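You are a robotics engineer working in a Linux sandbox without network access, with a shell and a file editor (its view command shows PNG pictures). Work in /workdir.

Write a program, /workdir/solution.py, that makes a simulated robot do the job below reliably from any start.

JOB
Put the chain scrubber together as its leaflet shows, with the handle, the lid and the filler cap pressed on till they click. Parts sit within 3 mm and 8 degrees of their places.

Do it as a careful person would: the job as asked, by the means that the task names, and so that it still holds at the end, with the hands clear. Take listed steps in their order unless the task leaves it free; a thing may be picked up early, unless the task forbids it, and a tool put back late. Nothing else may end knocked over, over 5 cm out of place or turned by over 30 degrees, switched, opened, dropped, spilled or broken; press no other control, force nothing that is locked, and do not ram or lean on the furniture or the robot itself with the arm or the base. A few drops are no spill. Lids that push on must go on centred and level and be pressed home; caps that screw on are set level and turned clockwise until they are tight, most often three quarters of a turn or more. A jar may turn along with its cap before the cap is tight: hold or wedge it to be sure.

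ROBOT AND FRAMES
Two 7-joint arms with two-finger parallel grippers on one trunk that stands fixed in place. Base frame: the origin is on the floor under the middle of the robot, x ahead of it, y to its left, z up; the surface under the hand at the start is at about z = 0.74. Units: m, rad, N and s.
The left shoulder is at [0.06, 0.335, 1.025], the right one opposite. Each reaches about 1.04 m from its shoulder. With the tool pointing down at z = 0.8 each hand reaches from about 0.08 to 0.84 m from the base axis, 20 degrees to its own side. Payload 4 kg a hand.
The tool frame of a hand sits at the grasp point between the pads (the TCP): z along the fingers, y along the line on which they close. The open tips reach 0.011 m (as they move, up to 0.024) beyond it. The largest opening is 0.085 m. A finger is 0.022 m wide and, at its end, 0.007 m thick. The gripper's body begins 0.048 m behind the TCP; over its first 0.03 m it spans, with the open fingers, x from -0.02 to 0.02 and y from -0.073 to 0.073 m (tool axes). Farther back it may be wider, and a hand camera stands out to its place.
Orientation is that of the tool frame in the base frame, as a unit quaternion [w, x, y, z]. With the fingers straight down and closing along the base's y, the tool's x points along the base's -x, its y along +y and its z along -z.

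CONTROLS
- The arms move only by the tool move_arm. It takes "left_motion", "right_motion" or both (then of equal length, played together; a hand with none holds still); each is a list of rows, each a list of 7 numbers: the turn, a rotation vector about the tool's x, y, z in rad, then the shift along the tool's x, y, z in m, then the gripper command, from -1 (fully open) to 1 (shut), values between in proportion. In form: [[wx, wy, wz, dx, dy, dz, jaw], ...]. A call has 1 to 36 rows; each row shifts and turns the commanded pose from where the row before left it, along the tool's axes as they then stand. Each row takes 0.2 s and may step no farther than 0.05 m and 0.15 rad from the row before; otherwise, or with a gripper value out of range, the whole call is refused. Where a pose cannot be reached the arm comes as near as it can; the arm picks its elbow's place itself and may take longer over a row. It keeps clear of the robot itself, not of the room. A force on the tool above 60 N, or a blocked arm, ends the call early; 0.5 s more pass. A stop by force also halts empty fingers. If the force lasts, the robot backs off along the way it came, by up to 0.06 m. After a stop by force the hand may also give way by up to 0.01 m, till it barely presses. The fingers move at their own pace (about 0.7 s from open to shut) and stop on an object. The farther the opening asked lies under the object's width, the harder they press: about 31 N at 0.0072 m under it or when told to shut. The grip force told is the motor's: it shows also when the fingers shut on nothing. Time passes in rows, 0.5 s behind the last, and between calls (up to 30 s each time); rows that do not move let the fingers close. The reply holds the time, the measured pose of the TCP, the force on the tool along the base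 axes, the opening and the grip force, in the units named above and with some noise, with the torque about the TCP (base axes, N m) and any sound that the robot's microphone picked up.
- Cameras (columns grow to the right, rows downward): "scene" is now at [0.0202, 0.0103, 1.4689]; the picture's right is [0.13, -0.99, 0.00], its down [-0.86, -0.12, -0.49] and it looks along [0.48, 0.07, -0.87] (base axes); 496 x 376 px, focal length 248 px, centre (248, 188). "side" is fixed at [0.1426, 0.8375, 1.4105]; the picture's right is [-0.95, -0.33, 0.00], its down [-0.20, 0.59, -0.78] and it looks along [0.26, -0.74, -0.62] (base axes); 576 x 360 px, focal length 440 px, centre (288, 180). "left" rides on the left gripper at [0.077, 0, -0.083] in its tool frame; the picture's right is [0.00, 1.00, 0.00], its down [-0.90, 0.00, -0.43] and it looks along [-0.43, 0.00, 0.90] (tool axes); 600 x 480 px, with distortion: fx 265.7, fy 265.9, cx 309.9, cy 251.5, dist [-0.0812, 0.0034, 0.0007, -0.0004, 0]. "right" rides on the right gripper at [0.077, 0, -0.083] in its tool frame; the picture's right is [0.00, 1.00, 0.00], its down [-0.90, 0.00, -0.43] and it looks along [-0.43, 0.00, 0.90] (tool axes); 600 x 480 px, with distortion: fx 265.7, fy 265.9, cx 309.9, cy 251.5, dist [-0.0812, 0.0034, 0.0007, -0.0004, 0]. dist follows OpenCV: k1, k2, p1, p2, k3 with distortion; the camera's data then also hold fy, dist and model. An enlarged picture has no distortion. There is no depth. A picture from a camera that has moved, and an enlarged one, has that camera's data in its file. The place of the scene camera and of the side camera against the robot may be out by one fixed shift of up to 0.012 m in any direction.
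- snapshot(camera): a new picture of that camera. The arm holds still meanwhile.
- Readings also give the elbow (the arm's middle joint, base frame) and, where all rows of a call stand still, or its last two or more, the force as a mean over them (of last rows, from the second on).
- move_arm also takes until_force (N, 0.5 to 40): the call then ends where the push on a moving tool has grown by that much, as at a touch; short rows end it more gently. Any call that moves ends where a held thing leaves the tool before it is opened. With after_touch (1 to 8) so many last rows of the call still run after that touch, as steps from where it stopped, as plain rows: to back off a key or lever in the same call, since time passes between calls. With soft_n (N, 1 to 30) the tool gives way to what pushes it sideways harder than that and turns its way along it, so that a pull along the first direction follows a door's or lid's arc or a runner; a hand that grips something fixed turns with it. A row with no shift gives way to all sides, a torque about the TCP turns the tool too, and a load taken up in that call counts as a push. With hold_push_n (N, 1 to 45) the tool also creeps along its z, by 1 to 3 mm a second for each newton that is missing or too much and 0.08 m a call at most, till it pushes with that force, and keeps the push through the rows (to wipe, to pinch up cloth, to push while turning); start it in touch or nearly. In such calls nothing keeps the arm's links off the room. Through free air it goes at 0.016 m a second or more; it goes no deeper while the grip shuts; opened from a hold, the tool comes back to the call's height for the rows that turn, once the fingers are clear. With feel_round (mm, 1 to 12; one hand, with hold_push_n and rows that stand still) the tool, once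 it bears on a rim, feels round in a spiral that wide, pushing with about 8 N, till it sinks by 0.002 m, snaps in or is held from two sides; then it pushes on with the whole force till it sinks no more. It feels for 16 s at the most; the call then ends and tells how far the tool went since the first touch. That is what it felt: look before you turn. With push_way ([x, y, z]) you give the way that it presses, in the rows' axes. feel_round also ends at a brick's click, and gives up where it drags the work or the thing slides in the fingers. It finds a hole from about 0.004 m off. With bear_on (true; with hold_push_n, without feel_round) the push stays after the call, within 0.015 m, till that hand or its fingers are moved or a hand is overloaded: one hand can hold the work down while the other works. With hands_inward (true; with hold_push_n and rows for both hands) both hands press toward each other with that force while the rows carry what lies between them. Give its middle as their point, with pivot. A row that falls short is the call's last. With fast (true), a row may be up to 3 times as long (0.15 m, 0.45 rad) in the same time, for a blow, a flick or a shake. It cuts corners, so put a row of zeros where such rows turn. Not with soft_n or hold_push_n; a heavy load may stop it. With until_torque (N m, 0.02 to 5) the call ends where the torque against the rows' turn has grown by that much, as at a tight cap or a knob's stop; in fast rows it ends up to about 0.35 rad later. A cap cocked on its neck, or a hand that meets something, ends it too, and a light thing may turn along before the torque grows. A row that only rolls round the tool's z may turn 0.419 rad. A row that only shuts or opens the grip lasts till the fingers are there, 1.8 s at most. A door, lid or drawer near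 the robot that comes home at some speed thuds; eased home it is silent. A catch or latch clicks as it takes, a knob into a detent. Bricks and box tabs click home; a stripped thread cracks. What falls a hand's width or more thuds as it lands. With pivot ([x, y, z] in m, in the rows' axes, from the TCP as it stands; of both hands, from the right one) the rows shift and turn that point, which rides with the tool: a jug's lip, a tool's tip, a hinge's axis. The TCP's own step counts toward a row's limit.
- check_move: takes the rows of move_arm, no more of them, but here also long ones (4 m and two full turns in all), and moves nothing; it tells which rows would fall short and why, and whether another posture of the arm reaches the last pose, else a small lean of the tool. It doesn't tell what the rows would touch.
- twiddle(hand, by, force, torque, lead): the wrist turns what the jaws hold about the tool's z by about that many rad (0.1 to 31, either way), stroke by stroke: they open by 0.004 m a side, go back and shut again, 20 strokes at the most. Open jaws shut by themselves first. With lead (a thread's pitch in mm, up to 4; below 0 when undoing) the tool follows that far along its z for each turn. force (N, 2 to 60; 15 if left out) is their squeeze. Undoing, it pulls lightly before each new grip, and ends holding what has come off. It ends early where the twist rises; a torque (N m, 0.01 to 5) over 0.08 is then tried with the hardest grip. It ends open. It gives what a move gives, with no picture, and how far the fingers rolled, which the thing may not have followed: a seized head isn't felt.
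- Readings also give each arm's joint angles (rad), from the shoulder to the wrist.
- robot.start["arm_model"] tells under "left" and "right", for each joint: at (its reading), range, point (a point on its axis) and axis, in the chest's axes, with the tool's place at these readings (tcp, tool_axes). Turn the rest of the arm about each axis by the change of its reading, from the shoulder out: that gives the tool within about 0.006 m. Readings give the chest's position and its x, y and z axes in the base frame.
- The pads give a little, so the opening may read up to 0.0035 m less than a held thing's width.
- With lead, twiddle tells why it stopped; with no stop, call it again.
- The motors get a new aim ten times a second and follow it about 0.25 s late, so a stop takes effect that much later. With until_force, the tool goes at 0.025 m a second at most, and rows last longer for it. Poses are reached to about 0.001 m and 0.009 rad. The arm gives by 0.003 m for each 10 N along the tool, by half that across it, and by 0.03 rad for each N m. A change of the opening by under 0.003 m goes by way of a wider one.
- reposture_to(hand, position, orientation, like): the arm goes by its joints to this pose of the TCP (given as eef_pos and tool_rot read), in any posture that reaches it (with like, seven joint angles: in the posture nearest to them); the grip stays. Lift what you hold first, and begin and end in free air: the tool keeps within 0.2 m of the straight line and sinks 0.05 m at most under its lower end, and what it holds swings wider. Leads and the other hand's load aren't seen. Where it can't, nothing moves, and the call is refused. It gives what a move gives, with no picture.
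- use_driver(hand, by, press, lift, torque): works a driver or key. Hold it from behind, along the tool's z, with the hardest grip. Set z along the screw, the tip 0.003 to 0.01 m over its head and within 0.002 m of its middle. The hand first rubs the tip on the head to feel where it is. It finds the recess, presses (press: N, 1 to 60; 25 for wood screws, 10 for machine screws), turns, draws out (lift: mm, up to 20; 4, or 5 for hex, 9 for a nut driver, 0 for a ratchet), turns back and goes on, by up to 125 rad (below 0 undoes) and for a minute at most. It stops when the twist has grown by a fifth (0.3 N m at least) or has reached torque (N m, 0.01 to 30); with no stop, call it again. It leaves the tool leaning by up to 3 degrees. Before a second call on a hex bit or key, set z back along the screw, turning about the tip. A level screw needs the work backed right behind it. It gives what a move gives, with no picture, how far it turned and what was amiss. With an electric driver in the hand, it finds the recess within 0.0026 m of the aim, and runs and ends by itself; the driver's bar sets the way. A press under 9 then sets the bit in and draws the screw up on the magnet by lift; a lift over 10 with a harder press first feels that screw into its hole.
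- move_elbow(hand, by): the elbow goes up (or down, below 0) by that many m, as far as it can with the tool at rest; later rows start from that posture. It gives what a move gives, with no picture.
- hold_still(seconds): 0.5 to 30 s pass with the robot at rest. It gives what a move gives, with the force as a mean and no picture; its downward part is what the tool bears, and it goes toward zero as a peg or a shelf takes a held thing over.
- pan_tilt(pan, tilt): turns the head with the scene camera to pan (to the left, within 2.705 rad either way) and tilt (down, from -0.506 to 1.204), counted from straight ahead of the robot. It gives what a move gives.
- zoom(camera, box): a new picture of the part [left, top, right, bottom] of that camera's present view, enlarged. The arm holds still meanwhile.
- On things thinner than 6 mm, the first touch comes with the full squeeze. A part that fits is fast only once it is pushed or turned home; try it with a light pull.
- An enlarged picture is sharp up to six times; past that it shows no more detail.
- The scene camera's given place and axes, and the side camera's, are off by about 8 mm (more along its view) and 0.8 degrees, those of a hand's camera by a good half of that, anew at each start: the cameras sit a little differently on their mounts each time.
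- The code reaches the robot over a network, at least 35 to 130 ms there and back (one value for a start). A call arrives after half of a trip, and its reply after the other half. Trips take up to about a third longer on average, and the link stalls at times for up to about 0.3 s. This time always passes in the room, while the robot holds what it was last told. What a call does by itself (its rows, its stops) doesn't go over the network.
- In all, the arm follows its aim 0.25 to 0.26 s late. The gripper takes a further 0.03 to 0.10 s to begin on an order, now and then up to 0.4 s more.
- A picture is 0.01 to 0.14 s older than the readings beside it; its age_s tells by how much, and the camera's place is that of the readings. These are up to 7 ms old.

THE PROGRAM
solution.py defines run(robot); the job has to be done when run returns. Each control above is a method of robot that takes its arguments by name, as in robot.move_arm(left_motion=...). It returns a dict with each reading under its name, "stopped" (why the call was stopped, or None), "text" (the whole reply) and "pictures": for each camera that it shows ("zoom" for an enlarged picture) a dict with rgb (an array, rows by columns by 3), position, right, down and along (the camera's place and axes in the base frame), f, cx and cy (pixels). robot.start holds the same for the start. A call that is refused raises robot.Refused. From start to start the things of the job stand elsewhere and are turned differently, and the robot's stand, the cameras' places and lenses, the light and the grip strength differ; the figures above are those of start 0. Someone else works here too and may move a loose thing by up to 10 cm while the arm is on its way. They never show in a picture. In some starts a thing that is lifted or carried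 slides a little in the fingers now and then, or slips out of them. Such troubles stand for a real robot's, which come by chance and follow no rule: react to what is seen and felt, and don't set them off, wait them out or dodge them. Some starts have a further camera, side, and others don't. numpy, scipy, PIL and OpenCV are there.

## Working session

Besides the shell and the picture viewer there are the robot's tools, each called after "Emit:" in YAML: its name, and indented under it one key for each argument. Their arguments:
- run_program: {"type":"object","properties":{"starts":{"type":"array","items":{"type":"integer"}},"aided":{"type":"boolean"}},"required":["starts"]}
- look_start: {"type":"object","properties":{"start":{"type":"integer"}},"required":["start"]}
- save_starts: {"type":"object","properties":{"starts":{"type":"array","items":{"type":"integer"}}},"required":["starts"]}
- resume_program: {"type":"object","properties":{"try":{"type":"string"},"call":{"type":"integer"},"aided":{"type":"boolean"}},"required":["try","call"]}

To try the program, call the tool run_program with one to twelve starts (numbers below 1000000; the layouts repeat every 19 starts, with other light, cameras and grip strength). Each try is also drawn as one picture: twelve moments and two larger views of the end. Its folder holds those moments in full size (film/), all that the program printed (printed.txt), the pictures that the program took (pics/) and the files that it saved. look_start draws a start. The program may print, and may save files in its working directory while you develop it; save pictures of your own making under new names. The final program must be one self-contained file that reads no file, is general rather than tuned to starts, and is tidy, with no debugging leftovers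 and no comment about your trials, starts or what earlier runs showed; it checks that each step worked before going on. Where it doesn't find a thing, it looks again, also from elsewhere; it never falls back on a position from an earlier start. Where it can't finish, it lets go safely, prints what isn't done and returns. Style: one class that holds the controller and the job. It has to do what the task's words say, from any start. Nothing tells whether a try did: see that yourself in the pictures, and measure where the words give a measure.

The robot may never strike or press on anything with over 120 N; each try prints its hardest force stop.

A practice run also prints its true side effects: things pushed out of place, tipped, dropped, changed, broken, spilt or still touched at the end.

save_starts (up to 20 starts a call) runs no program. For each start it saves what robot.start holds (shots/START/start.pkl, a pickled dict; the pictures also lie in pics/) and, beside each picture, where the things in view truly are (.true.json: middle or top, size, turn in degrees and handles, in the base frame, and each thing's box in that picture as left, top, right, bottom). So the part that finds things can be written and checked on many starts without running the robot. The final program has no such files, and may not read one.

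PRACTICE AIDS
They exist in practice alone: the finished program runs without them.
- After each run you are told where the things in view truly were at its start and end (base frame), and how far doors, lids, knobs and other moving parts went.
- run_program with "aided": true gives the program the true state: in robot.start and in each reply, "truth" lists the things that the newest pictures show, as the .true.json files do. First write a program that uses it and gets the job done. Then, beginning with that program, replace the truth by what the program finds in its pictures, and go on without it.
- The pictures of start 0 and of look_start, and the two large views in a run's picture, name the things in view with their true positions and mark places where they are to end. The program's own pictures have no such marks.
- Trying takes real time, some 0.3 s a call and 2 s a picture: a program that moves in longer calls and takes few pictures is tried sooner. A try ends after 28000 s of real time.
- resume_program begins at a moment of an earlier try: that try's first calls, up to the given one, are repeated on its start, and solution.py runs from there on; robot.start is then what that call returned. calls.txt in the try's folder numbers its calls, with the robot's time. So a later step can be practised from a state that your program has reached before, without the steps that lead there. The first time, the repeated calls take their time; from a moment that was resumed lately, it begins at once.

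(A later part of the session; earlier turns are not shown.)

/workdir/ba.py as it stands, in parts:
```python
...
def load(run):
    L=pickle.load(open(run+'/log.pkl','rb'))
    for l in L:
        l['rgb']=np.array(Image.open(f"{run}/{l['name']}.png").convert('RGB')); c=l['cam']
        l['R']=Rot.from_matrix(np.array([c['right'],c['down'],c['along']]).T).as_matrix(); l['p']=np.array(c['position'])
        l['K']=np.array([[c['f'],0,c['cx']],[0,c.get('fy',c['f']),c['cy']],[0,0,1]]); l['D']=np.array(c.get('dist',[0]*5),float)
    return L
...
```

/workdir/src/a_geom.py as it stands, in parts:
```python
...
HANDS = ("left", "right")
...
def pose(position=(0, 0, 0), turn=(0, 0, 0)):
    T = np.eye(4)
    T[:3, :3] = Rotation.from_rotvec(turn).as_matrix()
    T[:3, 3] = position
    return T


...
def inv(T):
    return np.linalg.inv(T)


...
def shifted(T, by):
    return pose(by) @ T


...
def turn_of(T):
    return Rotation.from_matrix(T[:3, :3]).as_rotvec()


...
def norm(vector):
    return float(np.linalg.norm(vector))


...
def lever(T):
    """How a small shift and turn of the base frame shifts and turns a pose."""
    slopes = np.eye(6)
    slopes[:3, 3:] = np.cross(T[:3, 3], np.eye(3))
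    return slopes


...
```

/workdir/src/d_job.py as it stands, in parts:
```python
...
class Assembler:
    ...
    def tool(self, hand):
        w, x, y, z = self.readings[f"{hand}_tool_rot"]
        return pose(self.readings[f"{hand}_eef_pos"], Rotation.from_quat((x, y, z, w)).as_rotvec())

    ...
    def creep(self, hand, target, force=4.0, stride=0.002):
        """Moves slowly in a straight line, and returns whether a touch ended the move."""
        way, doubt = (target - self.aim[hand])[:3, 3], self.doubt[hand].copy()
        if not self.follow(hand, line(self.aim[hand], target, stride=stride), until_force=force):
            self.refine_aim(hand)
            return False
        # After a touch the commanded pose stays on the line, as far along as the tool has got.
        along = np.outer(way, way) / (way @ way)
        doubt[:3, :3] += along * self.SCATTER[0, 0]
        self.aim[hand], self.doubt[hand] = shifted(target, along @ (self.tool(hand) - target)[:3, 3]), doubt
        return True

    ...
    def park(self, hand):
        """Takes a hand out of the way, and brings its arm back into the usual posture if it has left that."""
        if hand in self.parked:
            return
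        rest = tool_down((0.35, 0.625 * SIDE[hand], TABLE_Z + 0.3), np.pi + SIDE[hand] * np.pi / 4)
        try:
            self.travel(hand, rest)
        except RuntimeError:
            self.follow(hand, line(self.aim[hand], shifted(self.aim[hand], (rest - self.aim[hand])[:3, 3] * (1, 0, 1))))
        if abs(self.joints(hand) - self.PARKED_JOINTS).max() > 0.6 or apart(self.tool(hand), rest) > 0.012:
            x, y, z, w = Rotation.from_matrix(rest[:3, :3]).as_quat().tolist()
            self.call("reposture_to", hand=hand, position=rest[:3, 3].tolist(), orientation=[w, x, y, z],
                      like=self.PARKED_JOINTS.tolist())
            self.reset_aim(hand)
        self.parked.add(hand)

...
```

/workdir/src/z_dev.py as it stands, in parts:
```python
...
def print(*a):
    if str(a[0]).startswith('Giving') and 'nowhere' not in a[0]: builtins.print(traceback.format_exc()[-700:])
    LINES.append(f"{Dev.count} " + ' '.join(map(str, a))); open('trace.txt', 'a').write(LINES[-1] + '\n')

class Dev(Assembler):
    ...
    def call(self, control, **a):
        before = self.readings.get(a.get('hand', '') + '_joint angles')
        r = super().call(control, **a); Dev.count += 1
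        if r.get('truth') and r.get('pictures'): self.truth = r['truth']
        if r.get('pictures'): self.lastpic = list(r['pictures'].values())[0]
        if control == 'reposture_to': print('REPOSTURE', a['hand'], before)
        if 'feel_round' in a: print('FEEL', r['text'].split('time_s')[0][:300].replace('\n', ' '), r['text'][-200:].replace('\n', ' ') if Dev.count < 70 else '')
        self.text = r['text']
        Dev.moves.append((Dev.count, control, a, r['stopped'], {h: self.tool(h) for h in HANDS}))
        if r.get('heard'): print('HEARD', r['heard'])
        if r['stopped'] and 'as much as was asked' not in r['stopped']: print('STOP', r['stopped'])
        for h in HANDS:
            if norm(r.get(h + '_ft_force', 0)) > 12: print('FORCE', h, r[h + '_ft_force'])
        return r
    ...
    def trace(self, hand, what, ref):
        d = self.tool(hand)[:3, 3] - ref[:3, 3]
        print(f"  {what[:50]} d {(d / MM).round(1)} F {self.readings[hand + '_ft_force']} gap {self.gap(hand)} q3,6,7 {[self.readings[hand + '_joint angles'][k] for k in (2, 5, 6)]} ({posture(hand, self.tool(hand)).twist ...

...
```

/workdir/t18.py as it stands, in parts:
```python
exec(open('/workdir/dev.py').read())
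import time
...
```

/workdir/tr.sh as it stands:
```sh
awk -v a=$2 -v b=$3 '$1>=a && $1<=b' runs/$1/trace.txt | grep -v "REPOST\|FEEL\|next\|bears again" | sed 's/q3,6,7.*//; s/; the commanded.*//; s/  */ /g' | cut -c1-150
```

Emit:
run_program:
  starts: [2,4,5,7,8,9,10,11,12,14,15,18]
  aided: true

```text
start 2: the program ran to its end; ended at 1358 s after 625 calls; force stops 0; side effects: none; picture: runs/032_start2/film.png
truly, at the start (base frame, m): scrubber body middle [0.415, 0.078, 0.766], turned -70.0 degrees; brush wheel middle [0.456, 0.351, 0.765], turned -93.0 degrees; brush wheel middle [0.453, 0.283, 0.765], turned -93.0 degrees; guide roller middle [0.45, 0.225, 0.765], turned -93.0 degrees; side brush middle [0.341, 0.296, 0.75], turned -125.0 degrees; side brush middle [0.362, -0.061, 0.75], turned 166.0 degrees; wiper pad middle [0.369, 0.228, 0.754], turned -115.0 degrees; swarf magnet middle [0.53, 0.299, 0.751], turned 96.0 degrees; scrubber handle middle [0.531, -0.277, 0.76], turned -150.0 degrees; scrubber lid middle [0.43, -0.14, 0.751], turned -83.0 degrees; filler cap middle [0.32, -0.164, 0.748], turned -38.0 degrees; leaflet middle [0.596, 0.036, 0.873], turned -89.0 degrees; brush stand middle [0.453, 0.292, 0.754], turned -93.0 degrees; scrap tray middle [0.383, 0.515, 0.754], turned -90.0 degrees; new gear middle [0.433, 0.605, 0.746], turned -90.0 degrees; leaflet middle [0.593, 0.72, 0.873], turned -90.0 degrees
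truly, at the end (base frame, m): scrubber body middle [0.427, 0.064, 0.766], turned -69.0 degrees; brush wheel middle [0.438, 0.03, 0.771], turned -68.0 degrees; brush wheel middle [0.424, 0.066, 0.771], turned -69.0 degrees; guide roller middle [0.448, 0.005, 0.778], turned -69.0 degrees; side brush middle [0.403, 0.092, 0.776], turned -154.0 degrees; side brush middle [0.422, 0.099, 0.776], turned -171.0 degrees; wiper pad middle [0.404, 0.119, 0.776], turned -69.0 degrees; swarf magnet middle [0.455, 0.075, 0.755], turned 111.0 degrees; scrubber handle middle [0.354, 0.035, 0.773], turned -68.0 degrees; scrubber lid middle [0.425, 0.064, 0.799], turned -69.0 degrees; filler cap middle [0.425, 0.064, 0.813], turned -18.0 degrees; new gear middle [0.433, 0.605, 0.746], turned -90.0 degrees; scrap tray middle [0.383, 0.515, 0.754], turned -90.0 degrees; leaflet middle [0.593, 0.72, 0.873], turned -90.0 degrees
129 DROP brush; 292 DROP magnet; 382 DROP handle; 391 Trouble: the handle is not in its seat.; 414 Trouble: the fingers met something on their way down.; 437 Trouble: the left hand did not arrive (out of reach).; 625 The chain scrubber is assembled.

start 4: the program ran to its end; ended at 922 s after 474 calls; force stops 0; side effects: none; picture: runs/032_start4/film.png
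truly, at the start (base frame, m): scrubber body middle [0.47, 0.11, 0.766], turned -94.0 degrees; brush wheel middle [0.446, 0.394, 0.765], turned -101.0 degrees; brush wheel middle [0.433, 0.327, 0.765], turned -101.0 degrees; guide roller middle [0.422, 0.27, 0.765], turned -101.0 degrees; side brush middle [0.389, 0.134, 0.75], turned 129.0 degrees; side brush middle [0.352, 0.462, 0.75], turned 82.0 degrees; wiper pad middle [0.348, 0.512, 0.754], turned -83.0 degrees; swarf magnet middle [0.333, 0.355, 0.751], turned 25.0 degrees; scrubber handle middle [0.399, -0.091, 0.76], turned -21.0 degrees; scrubber lid middle [0.478, -0.069, 0.751], turned -95.0 degrees; filler cap middle [0.385, 0.054, 0.748], turned -140.0 degrees; scrap tray middle [0.433, 0.565, 0.754], turned -90.0 degrees; new gear middle [0.483, 0.655, 0.746], turned -90.0 degrees; leaflet middle [0.644, 0.77, 0.873], turned -90.0 degrees; brush stand middle [0.435, 0.336, 0.754], turned -101.0 degrees; leaflet middle [0.639, 0.165, 0.873], turned -87.0 degrees
truly, at the end (base frame, m): scrubber body middle [0.466, 0.111, 0.766], turned -94.0 degrees; brush wheel middle [0.46, 0.076, 0.771], turned -94.0 degrees; brush wheel middle [0.463, 0.114, 0.771], turned -94.0 degrees; guide roller middle [0.458, 0.049, 0.778], turned 86.0 degrees; side brush middle [0.476, 0.145, 0.776], turned 125.0 degrees; side brush middle [0.456, 0.146, 0.776], turned 6.0 degrees; wiper pad middle [0.467, 0.171, 0.776], turned -95.0 degrees; swarf magnet middle [0.496, 0.108, 0.755], turned -94.0 degrees; scrubber handle middle [0.388, 0.117, 0.773], turned -95.0 degrees; scrubber lid middle [0.148, 0.137, 0.057], turned -76.0 degrees; filler cap middle [0.385, 0.054, 0.748], turned -140.0 degrees; scrap tray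 middle [0.433, 0.565, 0.754], turned -90.0 degrees; new gear middle [0.483, 0.655, 0.746], turned -90.0 degrees; leaflet middle [0.644, 0.77, 0.873], turned -90.0 degrees; brush stand middle [0.434, 0.335, 0.754], turned -101.0 degrees
223 DROP magnet; 290 DROP handle; 363 Trouble: the left hand did not arrive (stopped in row 6 ; 430 DROP lid; 471 Giving up: the lid is nowhere to be seen.; 474 Not done: lid, cap.

start 5: the program ran to its end; ended at 860 s after 474 calls; force stops 0; side effects: none; picture: runs/032_start5/film.png
truly, at the start (base frame, m): scrubber body middle [0.463, -0.047, 0.766], turned 120.0 degrees; brush wheel middle [0.475, 0.257, 0.765], turned -93.0 degrees; brush wheel middle [0.472, 0.189, 0.765], turned -93.0 degrees; guide roller middle [0.469, 0.131, 0.765], turned -93.0 degrees; side brush middle [0.424, 0.072, 0.75], turned -158.0 degrees; side brush middle [0.469, -0.194, 0.75], turned 9.0 degrees; wiper pad middle [0.542, 0.288, 0.754], turned -115.0 degrees; swarf magnet middle [0.623, 0.209, 0.751], turned -99.0 degrees; scrubber handle middle [0.44, -0.333, 0.76], turned -32.0 degrees; scrubber lid middle [0.537, -0.264, 0.751], turned -90.0 degrees; filler cap middle [0.442, -0.246, 0.748], turned -67.0 degrees; brush stand middle [0.472, 0.197, 0.754], turned -93.0 degrees; leaflet middle [0.685, -0.09, 0.873], turned -88.0 degrees; scrap tray middle [0.483, 0.415, 0.754], turned -90.0 degrees; new gear middle [0.533, 0.505, 0.746], turned -90.0 degrees
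truly, at the end (base frame, m): scrubber body middle [0.472, -0.064, 0.766], turned 102.0 degrees; brush wheel middle [0.475, -0.066, 0.771], turned -78.0 degrees; brush wheel middle [0.467, -0.029, 0.771], turned -78.0 degrees; guide roller middle [0.462, -0.004, 0.759], turned -87.0 degrees; side brush middle [0.491, -0.096, 0.776], turned 145.0 degrees; side brush middle [0.471, -0.1, 0.776], turned -7.0 degrees; wiper pad middle [0.487, -0.122, 0.776], turned 102.0 degrees; swarf magnet middle [0.442, -0.071, 0.755], turned -78.0 degrees; scrubber handle middle [0.549, -0.048, 0.773], turned 101.0 degrees; scrubber lid middle [0.474, -0.064, 0.798], turned -78.0 degrees; filler cap middle [0.474, -0.064, 0.812], turned -55.0 degrees; new gear middle [0.533, 0.505, 0.746], turned -90.0 degrees; scrap tray middle [0.483, 0.415, 0.754], turned -90.0 degrees; leaflet middle [0.693, 0.62, 0.873], turned -90.0 degrees
17 Trouble: the body was lost from sight.; 120 DROP brush; 255 DROP roller; 287 DROP magnet; 474 The chain scrubber is assembled.

start 7: the program ran to its end; ended at 353 s after 197 calls; force stops 0; side effects: none; picture: runs/032_start7/film.png
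truly, at the start (base frame, m): scrubber body middle [0.323, 0.015, 0.766], turned -160.0 degrees; brush wheel middle [0.315, 0.344, 0.765], turned -73.0 degrees; brush wheel middle [0.334, 0.279, 0.765], turned -73.0 degrees; guide roller middle [0.351, 0.223, 0.765], turned -73.0 degrees; side brush middle [0.286, 0.128, 0.75], turned 41.0 degrees; side brush middle [0.281, -0.133, 0.75], turned -154.0 degrees; wiper pad middle [0.411, 0.478, 0.754], turned 36.0 degrees; swarf magnet middle [0.449, 0.348, 0.751], turned 114.0 degrees; scrubber handle middle [0.419, -0.311, 0.76], turned -123.0 degrees; scrubber lid middle [0.311, -0.213, 0.751], turned -165.0 degrees; filler cap middle [0.351, -0.106, 0.748], turned 103.0 degrees; leaflet middle [0.538, 0.008, 0.873], turned -88.0 degrees; brush stand middle [0.332, 0.287, 0.754], turned -73.0 degrees; scrap tray middle [0.333, 0.515, 0.754], turned -90.0 degrees; new gear middle [0.383, 0.605, 0.746], turned -90.0 degrees; leaflet middle [0.544, 0.72, 0.873], turned -90.0 degrees
truly, at the end (base frame, m): scrubber body middle [0.325, 0.015, 0.766], turned -160.0 degrees; brush wheel middle [0.315, 0.344, 0.765], turned -73.0 degrees; brush wheel middle [0.334, 0.279, 0.765], turned -73.0 degrees; guide roller middle [0.351, 0.223, 0.765], turned -73.0 degrees; side brush middle [0.364, 0.033, 0.793], turned 32.0 degrees; side brush middle [0.36, 0.02, 0.776], turned -128.0 degrees; wiper pad middle [0.381, 0.039, 0.776], turned 20.0 degrees; swarf magnet middle [0.449, 0.348, 0.751], turned 114.0 degrees; scrubber handle middle [0.419, -0.311, 0.76], turned -123.0 degrees; scrubber lid middle [0.311, -0.213, 0.751], turned -165.0 degrees; filler cap middle [0.351, -0.106, 0.748], turned 103.0 degrees; new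 gear middle [0.383, 0.605, 0.746], turned -90.0 degrees; leaflet middle [0.544, 0.72, 0.873], turned -90.0 degrees; scrap tray middle [0.333, 0.515, 0.754], turned -90.0 degrees; brush stand middle [0.332, 0.287, 0.754], turned -73.0 degrees
131 DROP brush; 140 Trouble: the brush is not in its seat.; 194 Giving up: the brush is nowhere to be seen.; 197 Not done: brush, wheel, wheel, roller, magnet, handle, l

start 8: the program ran to its end; ended at 950 s after 513 calls; force stops 0; side effects: none; picture: runs/032_start8/film.png
truly, at the start (base frame, m): scrubber body middle [0.303, 0.125, 0.766], turned 170.0 degrees; brush wheel middle [0.396, 0.412, 0.765], turned -92.0 degrees; brush wheel middle [0.394, 0.344, 0.765], turned -92.0 degrees; guide roller middle [0.392, 0.286, 0.765], turned -92.0 degrees; side brush middle [0.308, 0.516, 0.75], turned -94.0 degrees; side brush middle [0.247, 0.375, 0.75], turned -43.0 degrees; wiper pad middle [0.316, 0.225, 0.754], turned -94.0 degrees; swarf magnet middle [0.372, 0.207, 0.751], turned -89.0 degrees; scrubber handle middle [0.43, -0.155, 0.76], turned 60.0 degrees; scrubber lid middle [0.313, -0.023, 0.751], turned -61.0 degrees; filler cap middle [0.348, -0.187, 0.748], turned 44.0 degrees; leaflet middle [0.538, 0.175, 0.873], turned -90.0 degrees; brush stand middle [0.394, 0.353, 0.754], turned -92.0 degrees; scrap tray middle [0.333, 0.615, 0.754], turned -90.0 degrees; leaflet middle [0.543, 0.82, 0.873], turned -90.0 degrees; new gear middle [0.383, 0.705, 0.746], turned -90.0 degrees
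truly, at the end (base frame, m): scrubber body middle [0.302, 0.124, 0.766], turned 170.0 degrees; brush wheel middle [0.268, 0.133, 0.771], turned 170.0 degrees; brush wheel middle [0.305, 0.126, 0.771], turned 169.0 degrees; guide roller middle [0.241, 0.138, 0.778], turned 169.0 degrees; side brush middle [0.338, 0.13, 0.776], turned -160.0 degrees; side brush middle [0.335, 0.111, 0.776], turned -78.0 degrees; wiper pad middle [0.361, 0.115, 0.776], turned 170.0 degrees; swarf magnet middle [0.297, 0.095, 0.755], turned 169.0 degrees; scrubber handle middle [0.316, 0.201, 0.773], turned 170.0 degrees; scrubber lid middle [0.302, 0.126, 0.798], turned -10.0 degrees; filler cap middle [0.302, 0.126, 0.812], turned 55.0 degrees; scrap tray middle [0.333, 0.615, 0.754], turned -90.0 degrees; new gear middle [0.383, 0.705, 0.746], turned -90.0 degrees; leaflet middle [0.543, 0.82, 0.873], turned -90.0 degrees; brush stand middle [0.394, 0.352, 0.754], turned -92.0 degrees
144 DROP wheel; 320 DROP handle; 430 DROP lid; 513 The chain scrubber is assembled.

start 9: the program ran to its end; ended at 1112 s after 559 calls; force stops 0; side effects: none; picture: runs/032_start9/film.png
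truly, at the start (base frame, m): scrubber body middle [0.362, 0.066, 0.766], turned 66.0 degrees; brush wheel middle [0.395, 0.372, 0.765], turned -97.0 degrees; brush wheel middle [0.387, 0.304, 0.765], turned -97.0 degrees; guide roller middle [0.38, 0.247, 0.765], turned -97.0 degrees; side brush middle [0.455, 0.088, 0.75], turned 149.0 degrees; side brush middle [0.523, 0.426, 0.75], turned 102.0 degrees; wiper pad middle [0.473, 0.372, 0.754], turned 83.0 degrees; swarf magnet middle [0.617, 0.376, 0.751], turned -97.0 degrees; scrubber handle middle [0.405, -0.131, 0.76], turned -62.0 degrees; scrubber lid middle [0.37, -0.217, 0.751], turned -10.0 degrees; filler cap middle [0.527, -0.173, 0.748], turned 137.0 degrees; leaflet middle [0.588, 0.1, 0.873], turned -92.0 degrees; brush stand middle [0.388, 0.313, 0.754], turned -97.0 degrees; scrap tray middle [0.383, 0.565, 0.754], turned -90.0 degrees; new gear middle [0.433, 0.655, 0.746], turned -90.0 degrees
truly, at the end (base frame, m): scrubber body middle [0.361, 0.064, 0.766], turned 69.0 degrees; brush wheel middle [0.376, 0.095, 0.771], turned -111.0 degrees; brush wheel middle [0.363, 0.059, 0.771], turned -111.0 degrees; guide roller middle [0.386, 0.12, 0.778], turned -111.0 degrees; side brush middle [0.342, 0.034, 0.776], turned 161.0 degrees; side brush middle [0.36, 0.026, 0.776], turned 52.0 degrees; wiper pad middle [0.342, 0.005, 0.776], turned 69.0 degrees; swarf magnet middle [0.333, 0.075, 0.755], turned -111.0 degrees; scrubber handle middle [0.434, 0.035, 0.773], turned 69.0 degrees; scrubber lid middle [0.363, 0.063, 0.798], turned 69.0 degrees; filler cap middle [0.363, 0.063, 0.812], turned 108.0 degrees; scrap tray middle [0.383, 0.565, 0.754], turned -90.0 degrees; new gear middle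 [0.433, 0.655, 0.746], turned -90.0 degrees; leaflet middle [0.594, 0.77, 0.873], turned -90.0 degrees; brush stand middle [0.388, 0.312, 0.754], turned -97.0 degrees
116 DROP brush; 339 DROP handle; 366 Trouble: the right hand did not arrive (stopped in row 6; 466 DROP cap; 559 The chain scrubber is assembled.

start 10: the program ran to its end; ended at 983 s after 521 calls; force stops 0; side effects: none; picture: runs/032_start10/film.png
truly, at the start (base frame, m): scrubber body middle [0.326, -0.014, 0.766], turned -68.0 degrees; brush wheel middle [0.432, 0.408, 0.765], turned -91.0 degrees; brush wheel middle [0.431, 0.34, 0.765], turned -91.0 degrees; guide roller middle [0.43, 0.282, 0.765], turned -91.0 degrees; side brush middle [0.512, 0.428, 0.75], turned -76.0 degrees; side brush middle [0.304, 0.391, 0.75], turned 146.0 degrees; wiper pad middle [0.33, 0.158, 0.754], turned 161.0 degrees; swarf magnet middle [0.276, 0.121, 0.751], turned -91.0 degrees; scrubber handle middle [0.406, -0.249, 0.76], turned -124.0 degrees; scrubber lid middle [0.433, -0.095, 0.751], turned -90.0 degrees; filler cap middle [0.331, -0.174, 0.748], turned 115.0 degrees; leaflet middle [0.581, 0.147, 0.873], turned -92.0 degrees; brush stand middle [0.431, 0.348, 0.754], turned -91.0 degrees; scrap tray middle [0.383, 0.565, 0.754], turned -90.0 degrees; new gear middle [0.433, 0.655, 0.746], turned -90.0 degrees
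truly, at the end (base frame, m): scrubber body middle [0.327, -0.011, 0.766], turned -63.0 degrees; brush wheel middle [0.342, -0.043, 0.771], turned 117.0 degrees; brush wheel middle [0.323, -0.009, 0.771], turned -63.0 degrees; guide roller middle [0.353, -0.067, 0.778], turned -63.0 degrees; side brush middle [0.319, 0.024, 0.776], turned -148.0 degrees; side brush middle [0.301, 0.015, 0.776], turned 83.0 degrees; wiper pad middle [0.298, 0.041, 0.776], turned 117.0 degrees; swarf magnet middle [0.354, 0.003, 0.755], turned 117.0 degrees; scrubber handle middle [0.257, -0.046, 0.773], turned -63.0 degrees; scrubber lid middle [0.422, -0.039, 0.751], turned -77.0 degrees; filler cap middle [0.331, -0.174, 0.748], turned 115.0 degrees; scrap tray middle [0.383, 0.565, 0.754], turned -90.0 degrees; new gear middle [0.433, 0.655, 0.746], turned -90.0 degrees; leaflet middle [0.594, 0.77, 0.873], turned -90.0 degrees; brush stand middle [0.431, 0.348, 0.754], turned -91.0 degrees
183 DROP wheel; 315 DROP handle; 324 Trouble: the handle is not in its seat.; 413 DROP lid; 442 Trouble: the right hand did not arrive (stopped in row 9; 467 Trouble: the fingers met something on their way down.; 493 Trouble: the fingers met something on their way down.; 517 Trouble: the fingers met something on their way down.; 521 Not done: lid, cap.

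start 11: the program ran to its end; ended at 1546 s after 762 calls; force stops 0; side effects: none; picture: runs/032_start11/film.png
truly, at the start (base frame, m): scrubber body middle [0.425, 0.096, 0.766], turned -164.0 degrees; brush wheel middle [0.449, 0.338, 0.765], turned -114.0 degrees; brush wheel middle [0.422, 0.276, 0.765], turned -114.0 degrees; guide roller middle [0.398, 0.223, 0.765], turned -114.0 degrees; side brush middle [0.366, -0.024, 0.75], turned -78.0 degrees; side brush middle [0.503, 0.01, 0.75], turned 160.0 degrees; wiper pad middle [0.323, 0.252, 0.754], turned 111.0 degrees; swarf magnet middle [0.547, 0.349, 0.751], turned 104.0 degrees; scrubber handle middle [0.354, -0.125, 0.76], turned -161.0 degrees; scrubber lid middle [0.462, -0.137, 0.751], turned -64.0 degrees; filler cap middle [0.522, -0.266, 0.748], turned -141.0 degrees; brush stand middle [0.425, 0.283, 0.754], turned -114.0 degrees; leaflet middle [0.643, 0.099, 0.873], turned -93.0 degrees; scrap tray middle [0.433, 0.565, 0.754], turned -90.0 degrees
truly, at the end (base frame, m): scrubber body middle [0.418, 0.044, 0.766], turned -156.0 degrees; brush wheel middle [0.385, 0.032, 0.771], turned -156.0 degrees; brush wheel middle [0.42, 0.048, 0.771], turned -155.0 degrees; guide roller middle [0.361, 0.021, 0.778], turned -156.0 degrees; side brush middle [0.445, 0.07, 0.776], turned -63.0 degrees; side brush middle [0.454, 0.052, 0.776], turned -168.0 degrees; wiper pad middle [0.472, 0.072, 0.776], turned 24.0 degrees; swarf magnet middle [0.431, 0.017, 0.755], turned -156.0 degrees; scrubber handle middle [0.386, 0.116, 0.773], turned -155.0 degrees; scrubber lid middle [0.417, 0.047, 0.798], turned 24.0 degrees; filler cap middle [0.407, -0.131, 0.749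], turned -150.0 degrees; scrap tray middle [0.433, 0.565, 0.754], turned -90.0 degrees; new gear middle [0.483, 0.655, 0.746], turned -90.0 degrees; leaflet middle [0.644, 0.77, 0.873], turned -90.0 degrees
86 DROP brush; 224 DROP wheel; 368 DROP handle; 515 Trouble: the right hand did not arrive (stopped in row 1; 560 Trouble: the left hand did not arrive (out of reach).; 583 Trouble: the right hand did not arrive (out of reach).; 631 Trouble: the fingers met something on their way down.; 758 Trouble: the cap does not stay upright.; 762 Not done: cap.

start 12: the program ran to its end; ended at 893 s after 483 calls; force stops 0; side effects: none; picture: runs/032_start12/film.png
truly, at the start (base frame, m): scrubber body middle [0.371, 0.023, 0.766], turned -174.0 degrees; brush wheel middle [0.373, 0.245, 0.765], turned -61.0 degrees; brush wheel middle [0.406, 0.186, 0.765], turned -61.0 degrees; guide roller middle [0.434, 0.135, 0.765], turned -61.0 degrees; side brush middle [0.39, 0.337, 0.75], turned -112.0 degrees; side brush middle [0.296, 0.404, 0.75], turned 91.0 degrees; wiper pad middle [0.563, 0.307, 0.754], turned -7.0 degrees; swarf magnet middle [0.312, 0.139, 0.751], turned 97.0 degrees; scrubber handle middle [0.348, -0.194, 0.76], turned 57.0 degrees; scrubber lid middle [0.366, -0.088, 0.751], turned 179.0 degrees; filler cap middle [0.273, -0.176, 0.748], turned 38.0 degrees; leaflet middle [0.596, 0.061, 0.873], turned -90.0 degrees; scrap tray middle [0.383, 0.565, 0.754], turned -90.0 degrees; brush stand middle [0.402, 0.193, 0.754], turned -61.0 degrees; new gear middle [0.433, 0.655, 0.746], turned -90.0 degrees; leaflet middle [0.594, 0.77, 0.873], turned -90.0 degrees
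truly, at the end (base frame, m): scrubber body middle [0.37, 0.023, 0.766], turned -174.0 degrees; brush wheel middle [0.373, 0.025, 0.771], turned 6.0 degrees; brush wheel middle [0.336, 0.021, 0.771], turned 6.0 degrees; guide roller middle [0.309, 0.018, 0.778], turned 6.0 degrees; side brush middle [0.404, 0.039, 0.776], turned -165.0 degrees; side brush middle [0.406, 0.019, 0.776], turned 75.0 degrees; wiper pad middle [0.429, 0.031, 0.776], turned -173.0 degrees; swarf magnet middle [0.374, -0.007, 0.755], turned 6.0 degrees; scrubber handle middle [0.361, 0.101, 0.773], turned -174.0 degrees; scrubber lid middle [0.37, 0.025, 0.798], turned -173.0 degrees; filler cap middle [0.37, 0.025, 0.812], turned 75.0 degrees; scrap tray middle [0.383, 0.565, 0.754], turned -90.0 degrees; new gear middle [0.433, 0.655, 0.746], turned -90.0 degrees; leaflet middle [0.594, 0.77, 0.873], turned -90.0 degrees
88 DROP brush; 264 DROP roller; 399 DROP lid; 483 The chain scrubber is assembled.

start 14: the program ran to its end; ended at 1180 s after 572 calls; force stops 0; side effects: none; picture: runs/032_start14/film.png
truly, at the start (base frame, m): scrubber body middle [0.395, 0.005, 0.766], turned -18.0 degrees; brush wheel middle [0.413, 0.274, 0.765], turned -113.0 degrees; brush wheel middle [0.386, 0.212, 0.765], turned -113.0 degrees; guide roller middle [0.363, 0.158, 0.765], turned -113.0 degrees; side brush middle [0.383, -0.121, 0.75], turned -72.0 degrees; side brush middle [0.544, 0.326, 0.75], turned 160.0 degrees; wiper pad middle [0.43, 0.371, 0.754], turned -176.0 degrees; swarf magnet middle [0.498, 0.354, 0.751], turned -101.0 degrees; scrubber handle middle [0.366, -0.297, 0.76], turned 113.0 degrees; scrubber lid middle [0.388, -0.197, 0.751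], turned 162.0 degrees; filler cap middle [0.359, 0.09, 0.748], turned 93.0 degrees; brush stand middle [0.389, 0.219, 0.754], turned -113.0 degrees; leaflet middle [0.594, 0.05, 0.873], turned -90.0 degrees; scrap tray middle [0.383, 0.515, 0.754], turned -90.0 degrees; new gear middle [0.433, 0.605, 0.746], turned -90.0 degrees
truly, at the end (base frame, m): scrubber body middle [0.394, 0.005, 0.766], turned -19.0 degrees; brush wheel middle [0.427, -0.009, 0.771], turned 162.0 degrees; brush wheel middle [0.39, 0.003, 0.771], turned 161.0 degrees; guide roller middle [0.452, -0.018, 0.778], turned 161.0 degrees; side brush middle [0.363, 0.023, 0.776], turned -67.0 degrees; side brush middle [0.357, 0.004, 0.776], turned 106.0 degrees; wiper pad middle [0.336, 0.021, 0.776], turned 161.0 degrees; swarf magnet middle [0.404, 0.033, 0.755], turned 161.0 degrees; scrubber handle middle [0.369, -0.07, 0.773], turned -19.0 degrees; scrubber lid middle [0.393, 0.002, 0.798], turned 161.0 degrees; filler cap middle [0.393, 0.002, 0.812], turned 74.0 degrees; new gear middle [0.433, 0.605, 0.746], turned -90.0 degrees; scrap tray middle [0.383, 0.515, 0.754], turned -90.0 degrees; leaflet middle [0.593, 0.72, 0.873], turned -90.0 degrees
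113 DROP brush; 277 DROP magnet; 380 DROP handle; 572 The chain scrubber is assembled.

start 15: the program ran to its end; ended at 733 s after 440 calls; force stops 0; side effects: none; picture: runs/032_start15/film.png
truly, at the start (base frame, m): scrubber body middle [0.36, 0.103, 0.766], turned 65.0 degrees; brush wheel middle [0.442, 0.376, 0.765], turned -87.0 degrees; brush wheel middle [0.446, 0.308, 0.765], turned -87.0 degrees; guide roller middle [0.449, 0.25, 0.765], turned -87.0 degrees; side brush middle [0.337, 0.314, 0.75], turned 44.0 degrees; side brush middle [0.343, 0.477, 0.75], turned -22.0 degrees; wiper pad middle [0.374, 0.371, 0.754], turned -61.0 degrees; swarf magnet middle [0.389, 0.424, 0.751], turned 4.0 degrees; scrubber handle middle [0.306, -0.137, 0.76], turned -177.0 degrees; scrubber lid middle [0.443, -0.097, 0.751], turned -76.0 degrees; filler cap middle [0.351, -0.04, 0.748], turned -68.0 degrees; brush stand middle [0.445, 0.316, 0.754], turned -87.0 degrees; scrap tray middle [0.383, 0.565, 0.754], turned -90.0 degrees; leaflet middle [0.6, 0.055, 0.873], turned -90.0 degrees; new gear middle [0.433, 0.655, 0.746], turned -90.0 degrees; leaflet middle [0.594, 0.77, 0.873], turned -90.0 degrees
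truly, at the end (base frame, m): scrubber body middle [0.358, 0.103, 0.766], turned 71.0 degrees; brush wheel middle [0.371, 0.135, 0.771], turned -109.0 degrees; brush wheel middle [0.359, 0.099, 0.771], turned -109.0 degrees; guide roller middle [0.381, 0.16, 0.778], turned -109.0 degrees; side brush middle [0.358, 0.066, 0.776], turned 31.0 degrees; side brush middle [0.339, 0.073, 0.776], turned -59.0 degrees; wiper pad middle [0.34, 0.046, 0.776], turned -110.0 degrees; swarf magnet middle [0.329, 0.114, 0.755], turned -109.0 degrees; scrubber handle middle [0.432, 0.076, 0.773], turned 70.0 degrees; scrubber lid middle [0.36, 0.102, 0.798], turned -110.0 degrees; filler cap middle [0.158, 0.052, 0.055], turned 16.0 degrees; scrap tray middle [0.383, 0.565, 0.754], turned -90.0 degrees; new gear middle [0.433, 0.655, 0.746], turned -90.0 degrees; leaflet middle [0.594, 0.77, 0.873], turned -90.0 degrees; brush stand middle [0.445, 0.316, 0.754], turned -87.0 degrees
222 DROP magnet; 322 DROP lid; 388 DROP cap; 437 Giving up: the cap is nowhere to be seen.; 440 Not done: cap.

start 18: the program ran to its end; ended at 1116 s after 588 calls; force stops 0; side effects: none; picture: runs/032_start18/film.png
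truly, at the start (base frame, m): scrubber body middle [0.353, -0.179, 0.766], turned 104.0 degrees; brush wheel middle [0.346, 0.208, 0.765], turned -80.0 degrees; brush wheel middle [0.358, 0.141, 0.765], turned -80.0 degrees; guide roller middle [0.368, 0.084, 0.765], turned -80.0 degrees; side brush middle [0.42, 0.354, 0.75], turned -12.0 degrees; side brush middle [0.239, -0.036, 0.75], turned -110.0 degrees; wiper pad middle [0.299, -0.044, 0.754], turned -117.0 degrees; swarf magnet middle [0.282, 0.057, 0.751], turned -165.0 degrees; scrubber handle middle [0.303, -0.379, 0.76], turned -177.0 degrees; scrubber lid middle [0.452, -0.366, 0.751], turned -48.0 degrees; filler cap middle [0.252, -0.241, 0.748], turned 19.0 degrees; leaflet middle [0.537, -0.007, 0.873], turned -89.0 degrees; brush stand middle [0.356, 0.149, 0.754], turned -80.0 degrees
truly, at the end (base frame, m): scrubber body middle [0.313, -0.145, 0.766], turned 127.0 degrees; brush wheel middle [0.316, -0.146, 0.771], turned -55.0 degrees; brush wheel middle [0.294, -0.116, 0.771], turned -53.0 degrees; guide roller middle [0.277, -0.094, 0.778], turned -53.0 degrees; side brush middle [0.343, -0.166, 0.776], turned -59.0 degrees; side brush middle [0.328, -0.177, 0.776], turned -124.0 degrees; wiper pad middle [0.35, -0.192, 0.776], turned -54.0 degrees; swarf magnet middle [0.288, -0.163, 0.755], turned 127.0 degrees; scrubber handle middle [0.376, -0.098, 0.773], turned 127.0 degrees; scrubber lid middle [0.315, -0.143, 0.798], turned -53.0 degrees; filler cap middle [0.315, -0.143, 0.812], turned 68.0 degrees; leaflet middle [0.544, 0.62, 0.873], turned -90.0 degrees; new gear middle [0.383, 0.505, 0.746], turned -90.0 degrees; scrap tray middle [0.333, 0.415, 0.754], turned -90.0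 degrees
225 DROP magnet; 304 DROP handle; 313 Trouble: the handle is not in its seat.; 483 DROP cap; 492 Trouble: the cap is not in its seat.; 516 Trouble: the fingers met something on their way down.; 588 The chain scrubber is assembled.
```

```bash
cd /workdir
sh tr.sh 032_start5 1 22 | cut -c1-110; echo; sh tr.sh 032_start5 250 266; echo; sh tr.sh 032_start10 413 495 | grep -v stock;
```

```text
14 sight body q0.83 d[ -3.9 -13.5 -0. ] | [-1.3 2.8 0. ] -0.0 tilt 0
15 calib body q0.95 d[-0.6 -0.1 2.7] q0.93 d[-0.6 -0.1 2.7] | [-2.1 2.5 2.6] 0.0 tilt 0
17 calib body q0.41 d[ 5.2 1.5 -28. ] q0.51 d[ 5.3 1.5 -28.1] | [-27.5 56.1 -28. ] 0.4 tilt 0
17 Trouble: the body was lost from sight.

251 held roller q0.98 d[ 0. -0.1 0.5] | [0.6 0.5 0.9] 0.2 tilt 90
255 DROP roller [ 0.46 -0.06 0.85]
255 SHORT [ 0.6 1. -0.7 1.1 0.6 1.2 -1.2] -> [-0.2 1. -1.1 1.6 0.6 1. -0.3] [ 0.46 -0.06 0.85] [-0.2 0.3 -0.9] 0.51 0.96 0.46 taken
259 measure body q0.94 d[-0.2 0.2 0. ] | [0.2 0.4 0. ] -0.4 tilt 0
263 pressed roller False d [-0.4 0.5 -0.8] F [-1.5, 0.5, 1.1] gap 0.0002 

413 DROP lid [ 0.44 -0.1 0.83]
413 SHORT [-0.2 0.8 -1. 1.9 0.8 0.7 0.4] -> [-0. 0.8 -0.9 1.8 0.8 0.9 0.3] [0.41 0.03 0.89] [-0.1 0.2 -1. ] 0.51 0.91 1.57 taken
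413 Trouble: the right hand did not arrive (dropped).
430 inspect lid q1.00 d[-0.2 -0.4 -0. ] | [0.3 0. 0.4] 0.0 tilt 0
430 plan lid 10.9 right 0.23 [ 0.444 -0.094] -> lid
432 measure lid q1.00 d[-0.1 0.2 0. ] | [0.2 0.2 0.4] 0.1 tilt 0
434 measure lid q1.00 d[ 0. -0.3 0. ] | [ 0.3 -0.1 0.4] 0.1 tilt 0
439 gripped d [ 0.1 0.2 -0.1] F [-0.4, -0.4, 0.1] gap 0.0527 
441 held lid q0.81 d[0.2 0. 0.2] | [ 0.2 -0.3 -0.3] 0.1 tilt 0
442 STOP stopped in row 9 (right hand): the held thing left the tool
442 SHORT [-0.3 1. -1.3 1.9 1. 0.9 0.2] -> [ 0. 1. -1.4 1.6 0.9 1.2 0.6] [0.41 0.03 0.88] [-0.1 0.2 -1. ] 0.51 0.91 1.57 
442 Trouble: the right hand did not arrive (stopped in row 9 (right hand): the held thing left the tool
460 inspect lid q1.00 d[-0.1 -0.6 -0. ] | [-0. 0.2 0.4] 0.4 tilt 0
460 plan lid 125.8 right 0.00 [ 0.422 -0.039] -> lid
460 rearrange lid
460 plan lid 175.8 right 0.00 [ 0.422 -0.039] -> lid
462 measure lid q1.00 d[-0.3 0.3 0. ] | [-0.4 0.5 0.4] 0.5 tilt 0
464 measure lid q1.00 d[-0. 0. 0.] | [-0.4 0.5 0.4] 0.5 tilt 0
467 no hold d [1. 0. 3.5] F [0.4, 0.3, 1.1] gap 0.0624 
467 Trouble: the fingers met something on their way down.
484 inspect lid q1.00 d[-0.2 -0.7 0.1] | [-0.1 -0. 0.5] 0.4 tilt 0
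484 plan lid 125.5 right 0.00 [ 0.422 -0.039] -> lid
484 rearrange lid
484 plan lid 176.1 left 0.00 [ 0.422 -0.039] -> lid
488 measure lid q1.00 d[0.1 0.2 0. ] | [0. 0.2 0.5] 0.5 tilt 0
490 measure lid q1.00 d[0. 0.3 0. ] | [0.1 0.5 0.5] 0.4 tilt 0
493 no hold d [-0.7 0.4 2.9] F [-0.1, -0.5, 0.5] gap 0.0623 
493 Trouble: the fingers met something on their way down.
```

```bash
cd /workdir && sh tr.sh 032_start11 510 720 | grep -v "stock\|rearrange\|measure" | cut -c1-140; echo; sh tr.sh 032_start2 392 440 | grep -v "stock\|rearrange" | cut -c1-140
```

```text
512 gripped d [-0. 0.3 -0.4] F [-1.1, 0.2, -0.2] gap 0.018 
514 held cap q1.00 d[-0. 0.1 0. ] | [ 0.1 0.6 -0.7] 0.0 tilt 1
515 STOP stopped in row 10 (right hand): the held thing left the tool
515 SHORT [ 0.1 0.6 -0. 1.7 0. 0.8 -0.7] -> [ 0.5 0.6 -0.2 1.7 0.2 0.9 -0.7] [0.42 0.06 0.87] [ 0. 0. -1.] 0.56 1.00 -0.55 
515 Trouble: the right hand did not arrive (stopped in row 10 (right hand): the held thing left the tool
532 inspect cap on its head q0.75 d[ 1.2 -0.2 -0.2] | [-0.6 -0. 0.3] 0.0 tilt 180
532 plan cap on its head 19.2 right 0.80 [ 0.467 -0.21 ] -> cap on its side
541 gripped d [ 1.2 -0.6 0. ] F [-0.9, 0.0, 0.5] gap 0.0177 
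543 held cap on its side q0.99 d[-0.2 0.1 -0. ] | [0.4 0.1 0.1] -108.2 tilt 180
554 inspect cap on its side q0.73 d[-2.4 -0.5 -0.3] | [-0.5 0.2 -0.1] -94.7 tilt 90
554 plan cap on its side 31.1 left 0.80 [ 0.405 -0.131] -> cap
558 FORCE left [2.7, 2.6, 18.6]
560 FORCE left [1.0, 7.6, 34.5]
560 SHORT [-0.1 1.2 -0.9 2. 0.2 -0.1 1.2] -> [-0.1 1.1 -0.9 2. 0.1 -0.1 1.1] [ 0.41 -0.09 0.78] [-0. -0.8 -0.6] 0.39 0.80 2.68 
560 no hold d [ 3.6 21.7 25.5] F [1.0, 7.6, 34.5] gap 0.0273 
560 Trouble: the left hand did not arrive (out of reach).
561 FORCE left [0.8, 8.2, 34.7]
562 FORCE left [0.4, -3.3, 12.0]
563 SHORT [-0.2 1.2 -0.9 2.1 0.2 -0.1 1.2] -> [-0.6 0.4 0.3 1.6 -0.2 1.2 0.2] [0.35 0.62 1.04] [ 0. 0. -1.] 0.52 1.31 0.00 
579 inspect cap on its side q0.71 d[ 0.9 1.2 -0.4] | [-0.3 0.2 -0.2] -94.4 tilt 90
579 plan cap on its side 35.8 right 0.80 [ 0.405 -0.131] -> cap
583 FORCE right [1.6, 5.7, 21.2]
583 SHORT [ 1. 1.2 0.2 1. 0.3 1.8 -2.6] -> [ 1. 1.1 0.2 1.3 0.3 1.5 -2.6] [ 0.41 -0.09 0.78] [-0. -0.8 -0.6] 0.61 1.60 -2.73 
583 Trouble: the right hand did not arrive (out of reach).
584 FORCE right [1.2, 6.1, 20.9]
586 SHORT [ 1.1 1.1 0.2 1.2 0.3 1.6 -2.6] -> [-0.4 0.2 0.4 1.6 -0. 1.4 0. ] [ 0.35 -0.62 1.04] [ 0. 0. -1.] 0.52 1.31 -0.00 
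602 inspect cap on its side q0.74 d[ 0.8 1. -0.3] | [-0.3 -0. -0.1] -93.2 tilt 90
602 plan cap on its side 50.4 right 0.00 [ 0.405 -0.131] -> cap on its side
611 gripped d [ 0. -0. 0.3] F [-0.6, 0.3, -0.6] gap 0.0175 
613 held cap on its side q0.95 d[ 0.1 0.1 -0. ] | [ 0.2 0.8 -0.3] -90.2 tilt 90
624 inspect cap on its side q0.86 d[ 0.4 -1.2 -0.7] | [-0.7 0.5 -0.5] -90.6 tilt 90
624 plan cap on its side 39.7 right 0.80 [ 0.407 -0.131] -> cap
631 no hold d [-2.1 4.9 5. ] F [-0.3, -1.0, 2.4] gap 0.0266 
631 Trouble: the fingers met something on their way down.
648 inspect cap on its side q0.89 d[ 0. -0.2 -0.7] | [-0.8 0.5 -0.5] -90.2 tilt 90
648 plan cap on its side 50.0 right 0.00 [ 0.407 -0.131] -> cap on its side
657 gripped d [0.4 0.7 0.1] F [0.9, -0.2, 0.2] gap 0.0175 
659 held cap on its side q0.97 d[0. 0.1 0.1] | [-0.3 0.3 -0.8] -90.0 tilt 90
670 inspect cap on its side q0.85 d[-1.7 -1. -0.6] | [ 0.3 -0.3 -0.4] -91.1 tilt 90
670 plan cap on its side 50.0 right 0.00 [ 0.405 -0.131] -> cap on its side
679 gripped d [ 0.4 0.6 -0.7] F [-0.3, -0.5, -0.7] gap 0.0174 
681 held cap on its side q0.93 d[ 0. 0.1 -0.1] | [-0.4 0.1 -0.5] -90.3 tilt 90
692 inspect cap on its side q0.83 d[ 0.1 0. -0.7] | [ 0. -0.3 -0.5] -88.5 tilt 90
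692 plan cap on its side 50.0 right 0.00 [ 0.407 -0.13 ] -> cap on its side
701 gripped d [0.1 0.1 0.7] F [-0.9, 1.0, -0.1] gap 0.0174 
703 held cap on its side q0.94 d[-0. 0. 0.7] | [ 0.1 0.4 -0.3] -89.6 tilt 90
714 inspect cap on its side q0.86 d[ 0.7 -0.2 -0.6] | [-0.4 0.5 -0.4] -88.3 tilt 90
714 plan cap on its side 50.0 right 0.00 [ 0.408 -0.13 ] -> cap on its side

408 inspect handle on its right q0.84 d[-0.9 1.4 0.2] | [-0.3 0.2 0.1] -99.1 tilt 90
408 plan handle on its right 183.1 left 0.00 [0.447 0.009] -> handle on its right
410 measure handle on its right q0.74 d[-0.1 0.2 0. ] | [-0.4 0.4 0.1] -99.0 tilt 90
411 FORCE left [-4.5, 3.8, 21.1]
412 measure handle on its right q0.83 d[ 0.2 -0.2 0. ] | [-0.2 0.2 0.1] -83.8 tilt 90
414 STOP stopped in row 4 (left hand): the held thing left the tool
414 no hold d [ 0.6 -1.1 15.2] F [-0.1, 0.8, 4.4] gap 0.0406 
414 Trouble: the fingers met something on their way down.
431 inspect handle on its right q0.66 d[ 0.2 0.1 -0.2] | [ 0.1 -0.3 -0.3] -66.8 tilt 90
431 plan handle on its right 178.4 left 0.00 [ 0.464 -0.023] -> handle on its right
434 measure handle on its right q0.70 d[-0.3 0.1 0. ] | [-0.1 -0.2 -0.3] -66.7 tilt 90
435 FORCE left [-2.4, 0.5, 15.2]
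436 measure handle on its right q0.83 d[0.2 0.2 0. ] | [ 0. 1. -0.3] -90.3 tilt 90
437 FORCE left [-4.2, -3.5, 35.6]
437 SHORT [ 0.4 0.9 -0.7 1.4 0.6 1. 0.9] -> [ 0.4 0.9 -0.7 1.4 0.6 1. 0.9] [ 0.47 -0.03 0.79] [-0. -0. -1.] 0.56 0.87 1.29 
437 no hold d [-0.7 -6.2 39.6] F [-4.2, -3.5, 35.6] gap 0.0287 
437 Trouble: the left hand did not arrive (out of reach).
440 SHORT [ 0.4 0.9 -0.7 1.4 0.6 1. 0.9] -> [-0.8 0.3 0. 1.6 -0. 1.2 0. ] [0.35 0.62 1.04] [ 0. 0. -1.] 0.52 1.31 0.00 
```

```bash
cd /workdir && cat > st.py <<'EOF'
import glob,re,sys,numpy as np,collections
for pat in sys.argv[1:]:
    G=[];D=[];felt=collections.Counter();n=collections.Counter()
    for f in sorted(glob.glob(f'runs/{pat}_start*/trace.txt')):
        plan=''
        for l in open(f):
            if ' plan ' in l: plan=l.split()[2]
            m=re.search(r'gripped d \[(.*?)\]',l)
            if m: G.append(np.array(m.group(1).split(),float))
            m=re.search(r'lowered (\w+) d \[(.*?)\]',l)
            if m:
                n[plan]+=1
                if plan!='pad': D.append(np.array(m.group(2).split(),float))
            if 'felt d' in l: felt[plan]+=1
    print(pat,'grip',len(G),np.std(G,0).round(2),np.abs(G).max(0),'lower',np.std(D,0)[:2].round(2),np.abs(D).max(0)[:2],{k:f'{felt[k]}/{v}' for k,v in n.items()})
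EOF
python3 st.py 030 031 032; python3 - <<'EOF'
import pickle,glob,numpy as np
exec(open('/workdir/dev.py').read())
# replay the filter with other settings; score = miss at the end of untouched creeps, before the update
def replay(moves,q,sp,sr,sc):
    S=np.diag([sp]*3+[sr]*3)**2; C=np.diag([sc]*3+[sr]*3)**2; aim={};P={}; out=[]
    def reset(h,T): aim[h]=T; L=inv(lever(T)); P[h]=L@S@L.T
    for n,c,a,st,tools in moves:
        for h in HANDS:
            if h not in aim or (c=='reposture_to' and a['hand']==h): reset(h,tools[h])
            rows=a.get(h+'_motion')
            if rows is None: continue
            T=aim[h]@a.setdefault('_S',functools.reduce(np.matmul,[pose(r[3:6],r[:3]) for r in rows])) if '_S' not in a else aim[h]@a['_S']
            way=(T-aim[h])[:3,3]; tool=tools[h]
            if st and 'as was asked' in st:
                al=np.outer(way,way)/(way@way); aim[h]=shifted(T,al@(tool-T)[:3,3]); P[h][:3,:3]+=al*sp**2; continue
            if st or norm((tool-T)[:3,3])>0.006: reset(h,tool); continue
            aim[h]=T; creep='until_force' in a
            if not creep and (len(rows)<3 or norm(rows[-1][:6])>1e-9): continue
            miss=np.r_[(tool-T)[:3,3],turn_of(tool@inv(T))]; H=lever(T)
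            if creep: out.append(miss)
            D=P[h]+np.diag([q]*3+[0]*3)**2; K=D@H.T@inv(H@D@H.T+(C if creep else S))
            aim[h]=pose(*np.split(K@miss,2))@T; P[h]=D-K@H@D
    return out
M=[pickle.load(open(f,'rb')) for f in glob.glob('/workdir/runs/032_*/moves.pkl')]
for p in ((1e-4,7e-4,.006,7e-4),(0,7e-4,.006,7e-4),(3e-5,8e-4,.006,4e-4),(1e-4,8e-4,.006,4e-4),(3e-5,8e-4,.01,4e-4),(3e-5,8e-4,.004,4e-4),(3e-4,8e-4,.006,4e-4)):
    o=np.vstack([replay(m,*p) for m in M]); print(p,(o.std(0)*1e3).round(2),(o.mean(0)*1e3).round(2),np.percentile(np.linalg.norm(o[:,:2],axis=1),(90,99)).round(4)*1e3)
EOF
```

```text
030 grip 129 [0.99 0.71 0.62] [4.7 2.6 2. ] lower [0.54 0.5 ] [1.6 1.6] {'pad': '0/12', 'brush': '2/24', 'wheel': '2/24', 'roller': '1/12', 'magnet': '8/12', 'handle': '1/12', 'lid': '0/12', 'cap': '0/11'}
031 grip 171 [0.88 0.66 0.58] [4.8 2.2 1.6] lower [0.57 0.41] [1.6 1.3] {'pad': '0/12', 'brush': '2/22', 'wheel': '0/21', 'roller': '0/9', 'magnet': '5/8', 'handle': '0/8', 'lid': '0/6', 'cap': '3/8'}
032 grip 175 [0.57 0.55 0.57] [2.8 1.6 2.1] lower [0.53 0.47] [1.9 1.3] {'pad': '1/12', 'brush': '2/22', 'wheel': '3/22', 'roller': '0/10', 'magnet': '7/11', 'handle': '0/11', 'lid': '1/9', 'cap': '0/7'}
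(0.0001, 0.0007, 0.006, 0.0007) [0.64 0.57 0.61 2.47 2.37 3.52] [ 0.09  0.03 -0.15  0.08  0.18  0.67] [1.3 2.3]
(0, 0.0007, 0.006, 0.0007) [0.73 0.79 0.63 2.48 2.4  3.42] [ 0.09  0.19 -0.16  0.06  0.18  0.55] [1.6 3.3]
(3e-05, 0.0008, 0.006, 0.0004) [0.7  0.64 0.61 2.47 2.4  3.51] [ 0.07  0.11 -0.13  0.05  0.25  0.65] [1.5 2.6]
(0.0001, 0.0008, 0.006, 0.0004) [0.61 0.55 0.6  2.46 2.37 3.51] [ 0.07  0.04 -0.11  0.09  0.24  0.66] [1.3 2.1]
(3e-05, 0.0008, 0.01, 0.0004) [0.71 0.64 0.62 2.59 2.64 3.63] [ 0.08  0.11 -0.12 -0.02  0.34  0.64] [1.5 2.6]
(3e-05, 0.0008, 0.004, 0.0004) [0.69 0.64 0.61 2.4  2.33 3.41] [ 0.07  0.11 -0.13  0.11  0.2   0.65] [1.5 2.6]
(0.0003, 0.0008, 0.006, 0.0004) [0.58 0.55 0.61 2.42 2.33 3.49] [ 0.07  0.01 -0.08  0.13  0.21  0.72] [1.3 2. ]
```

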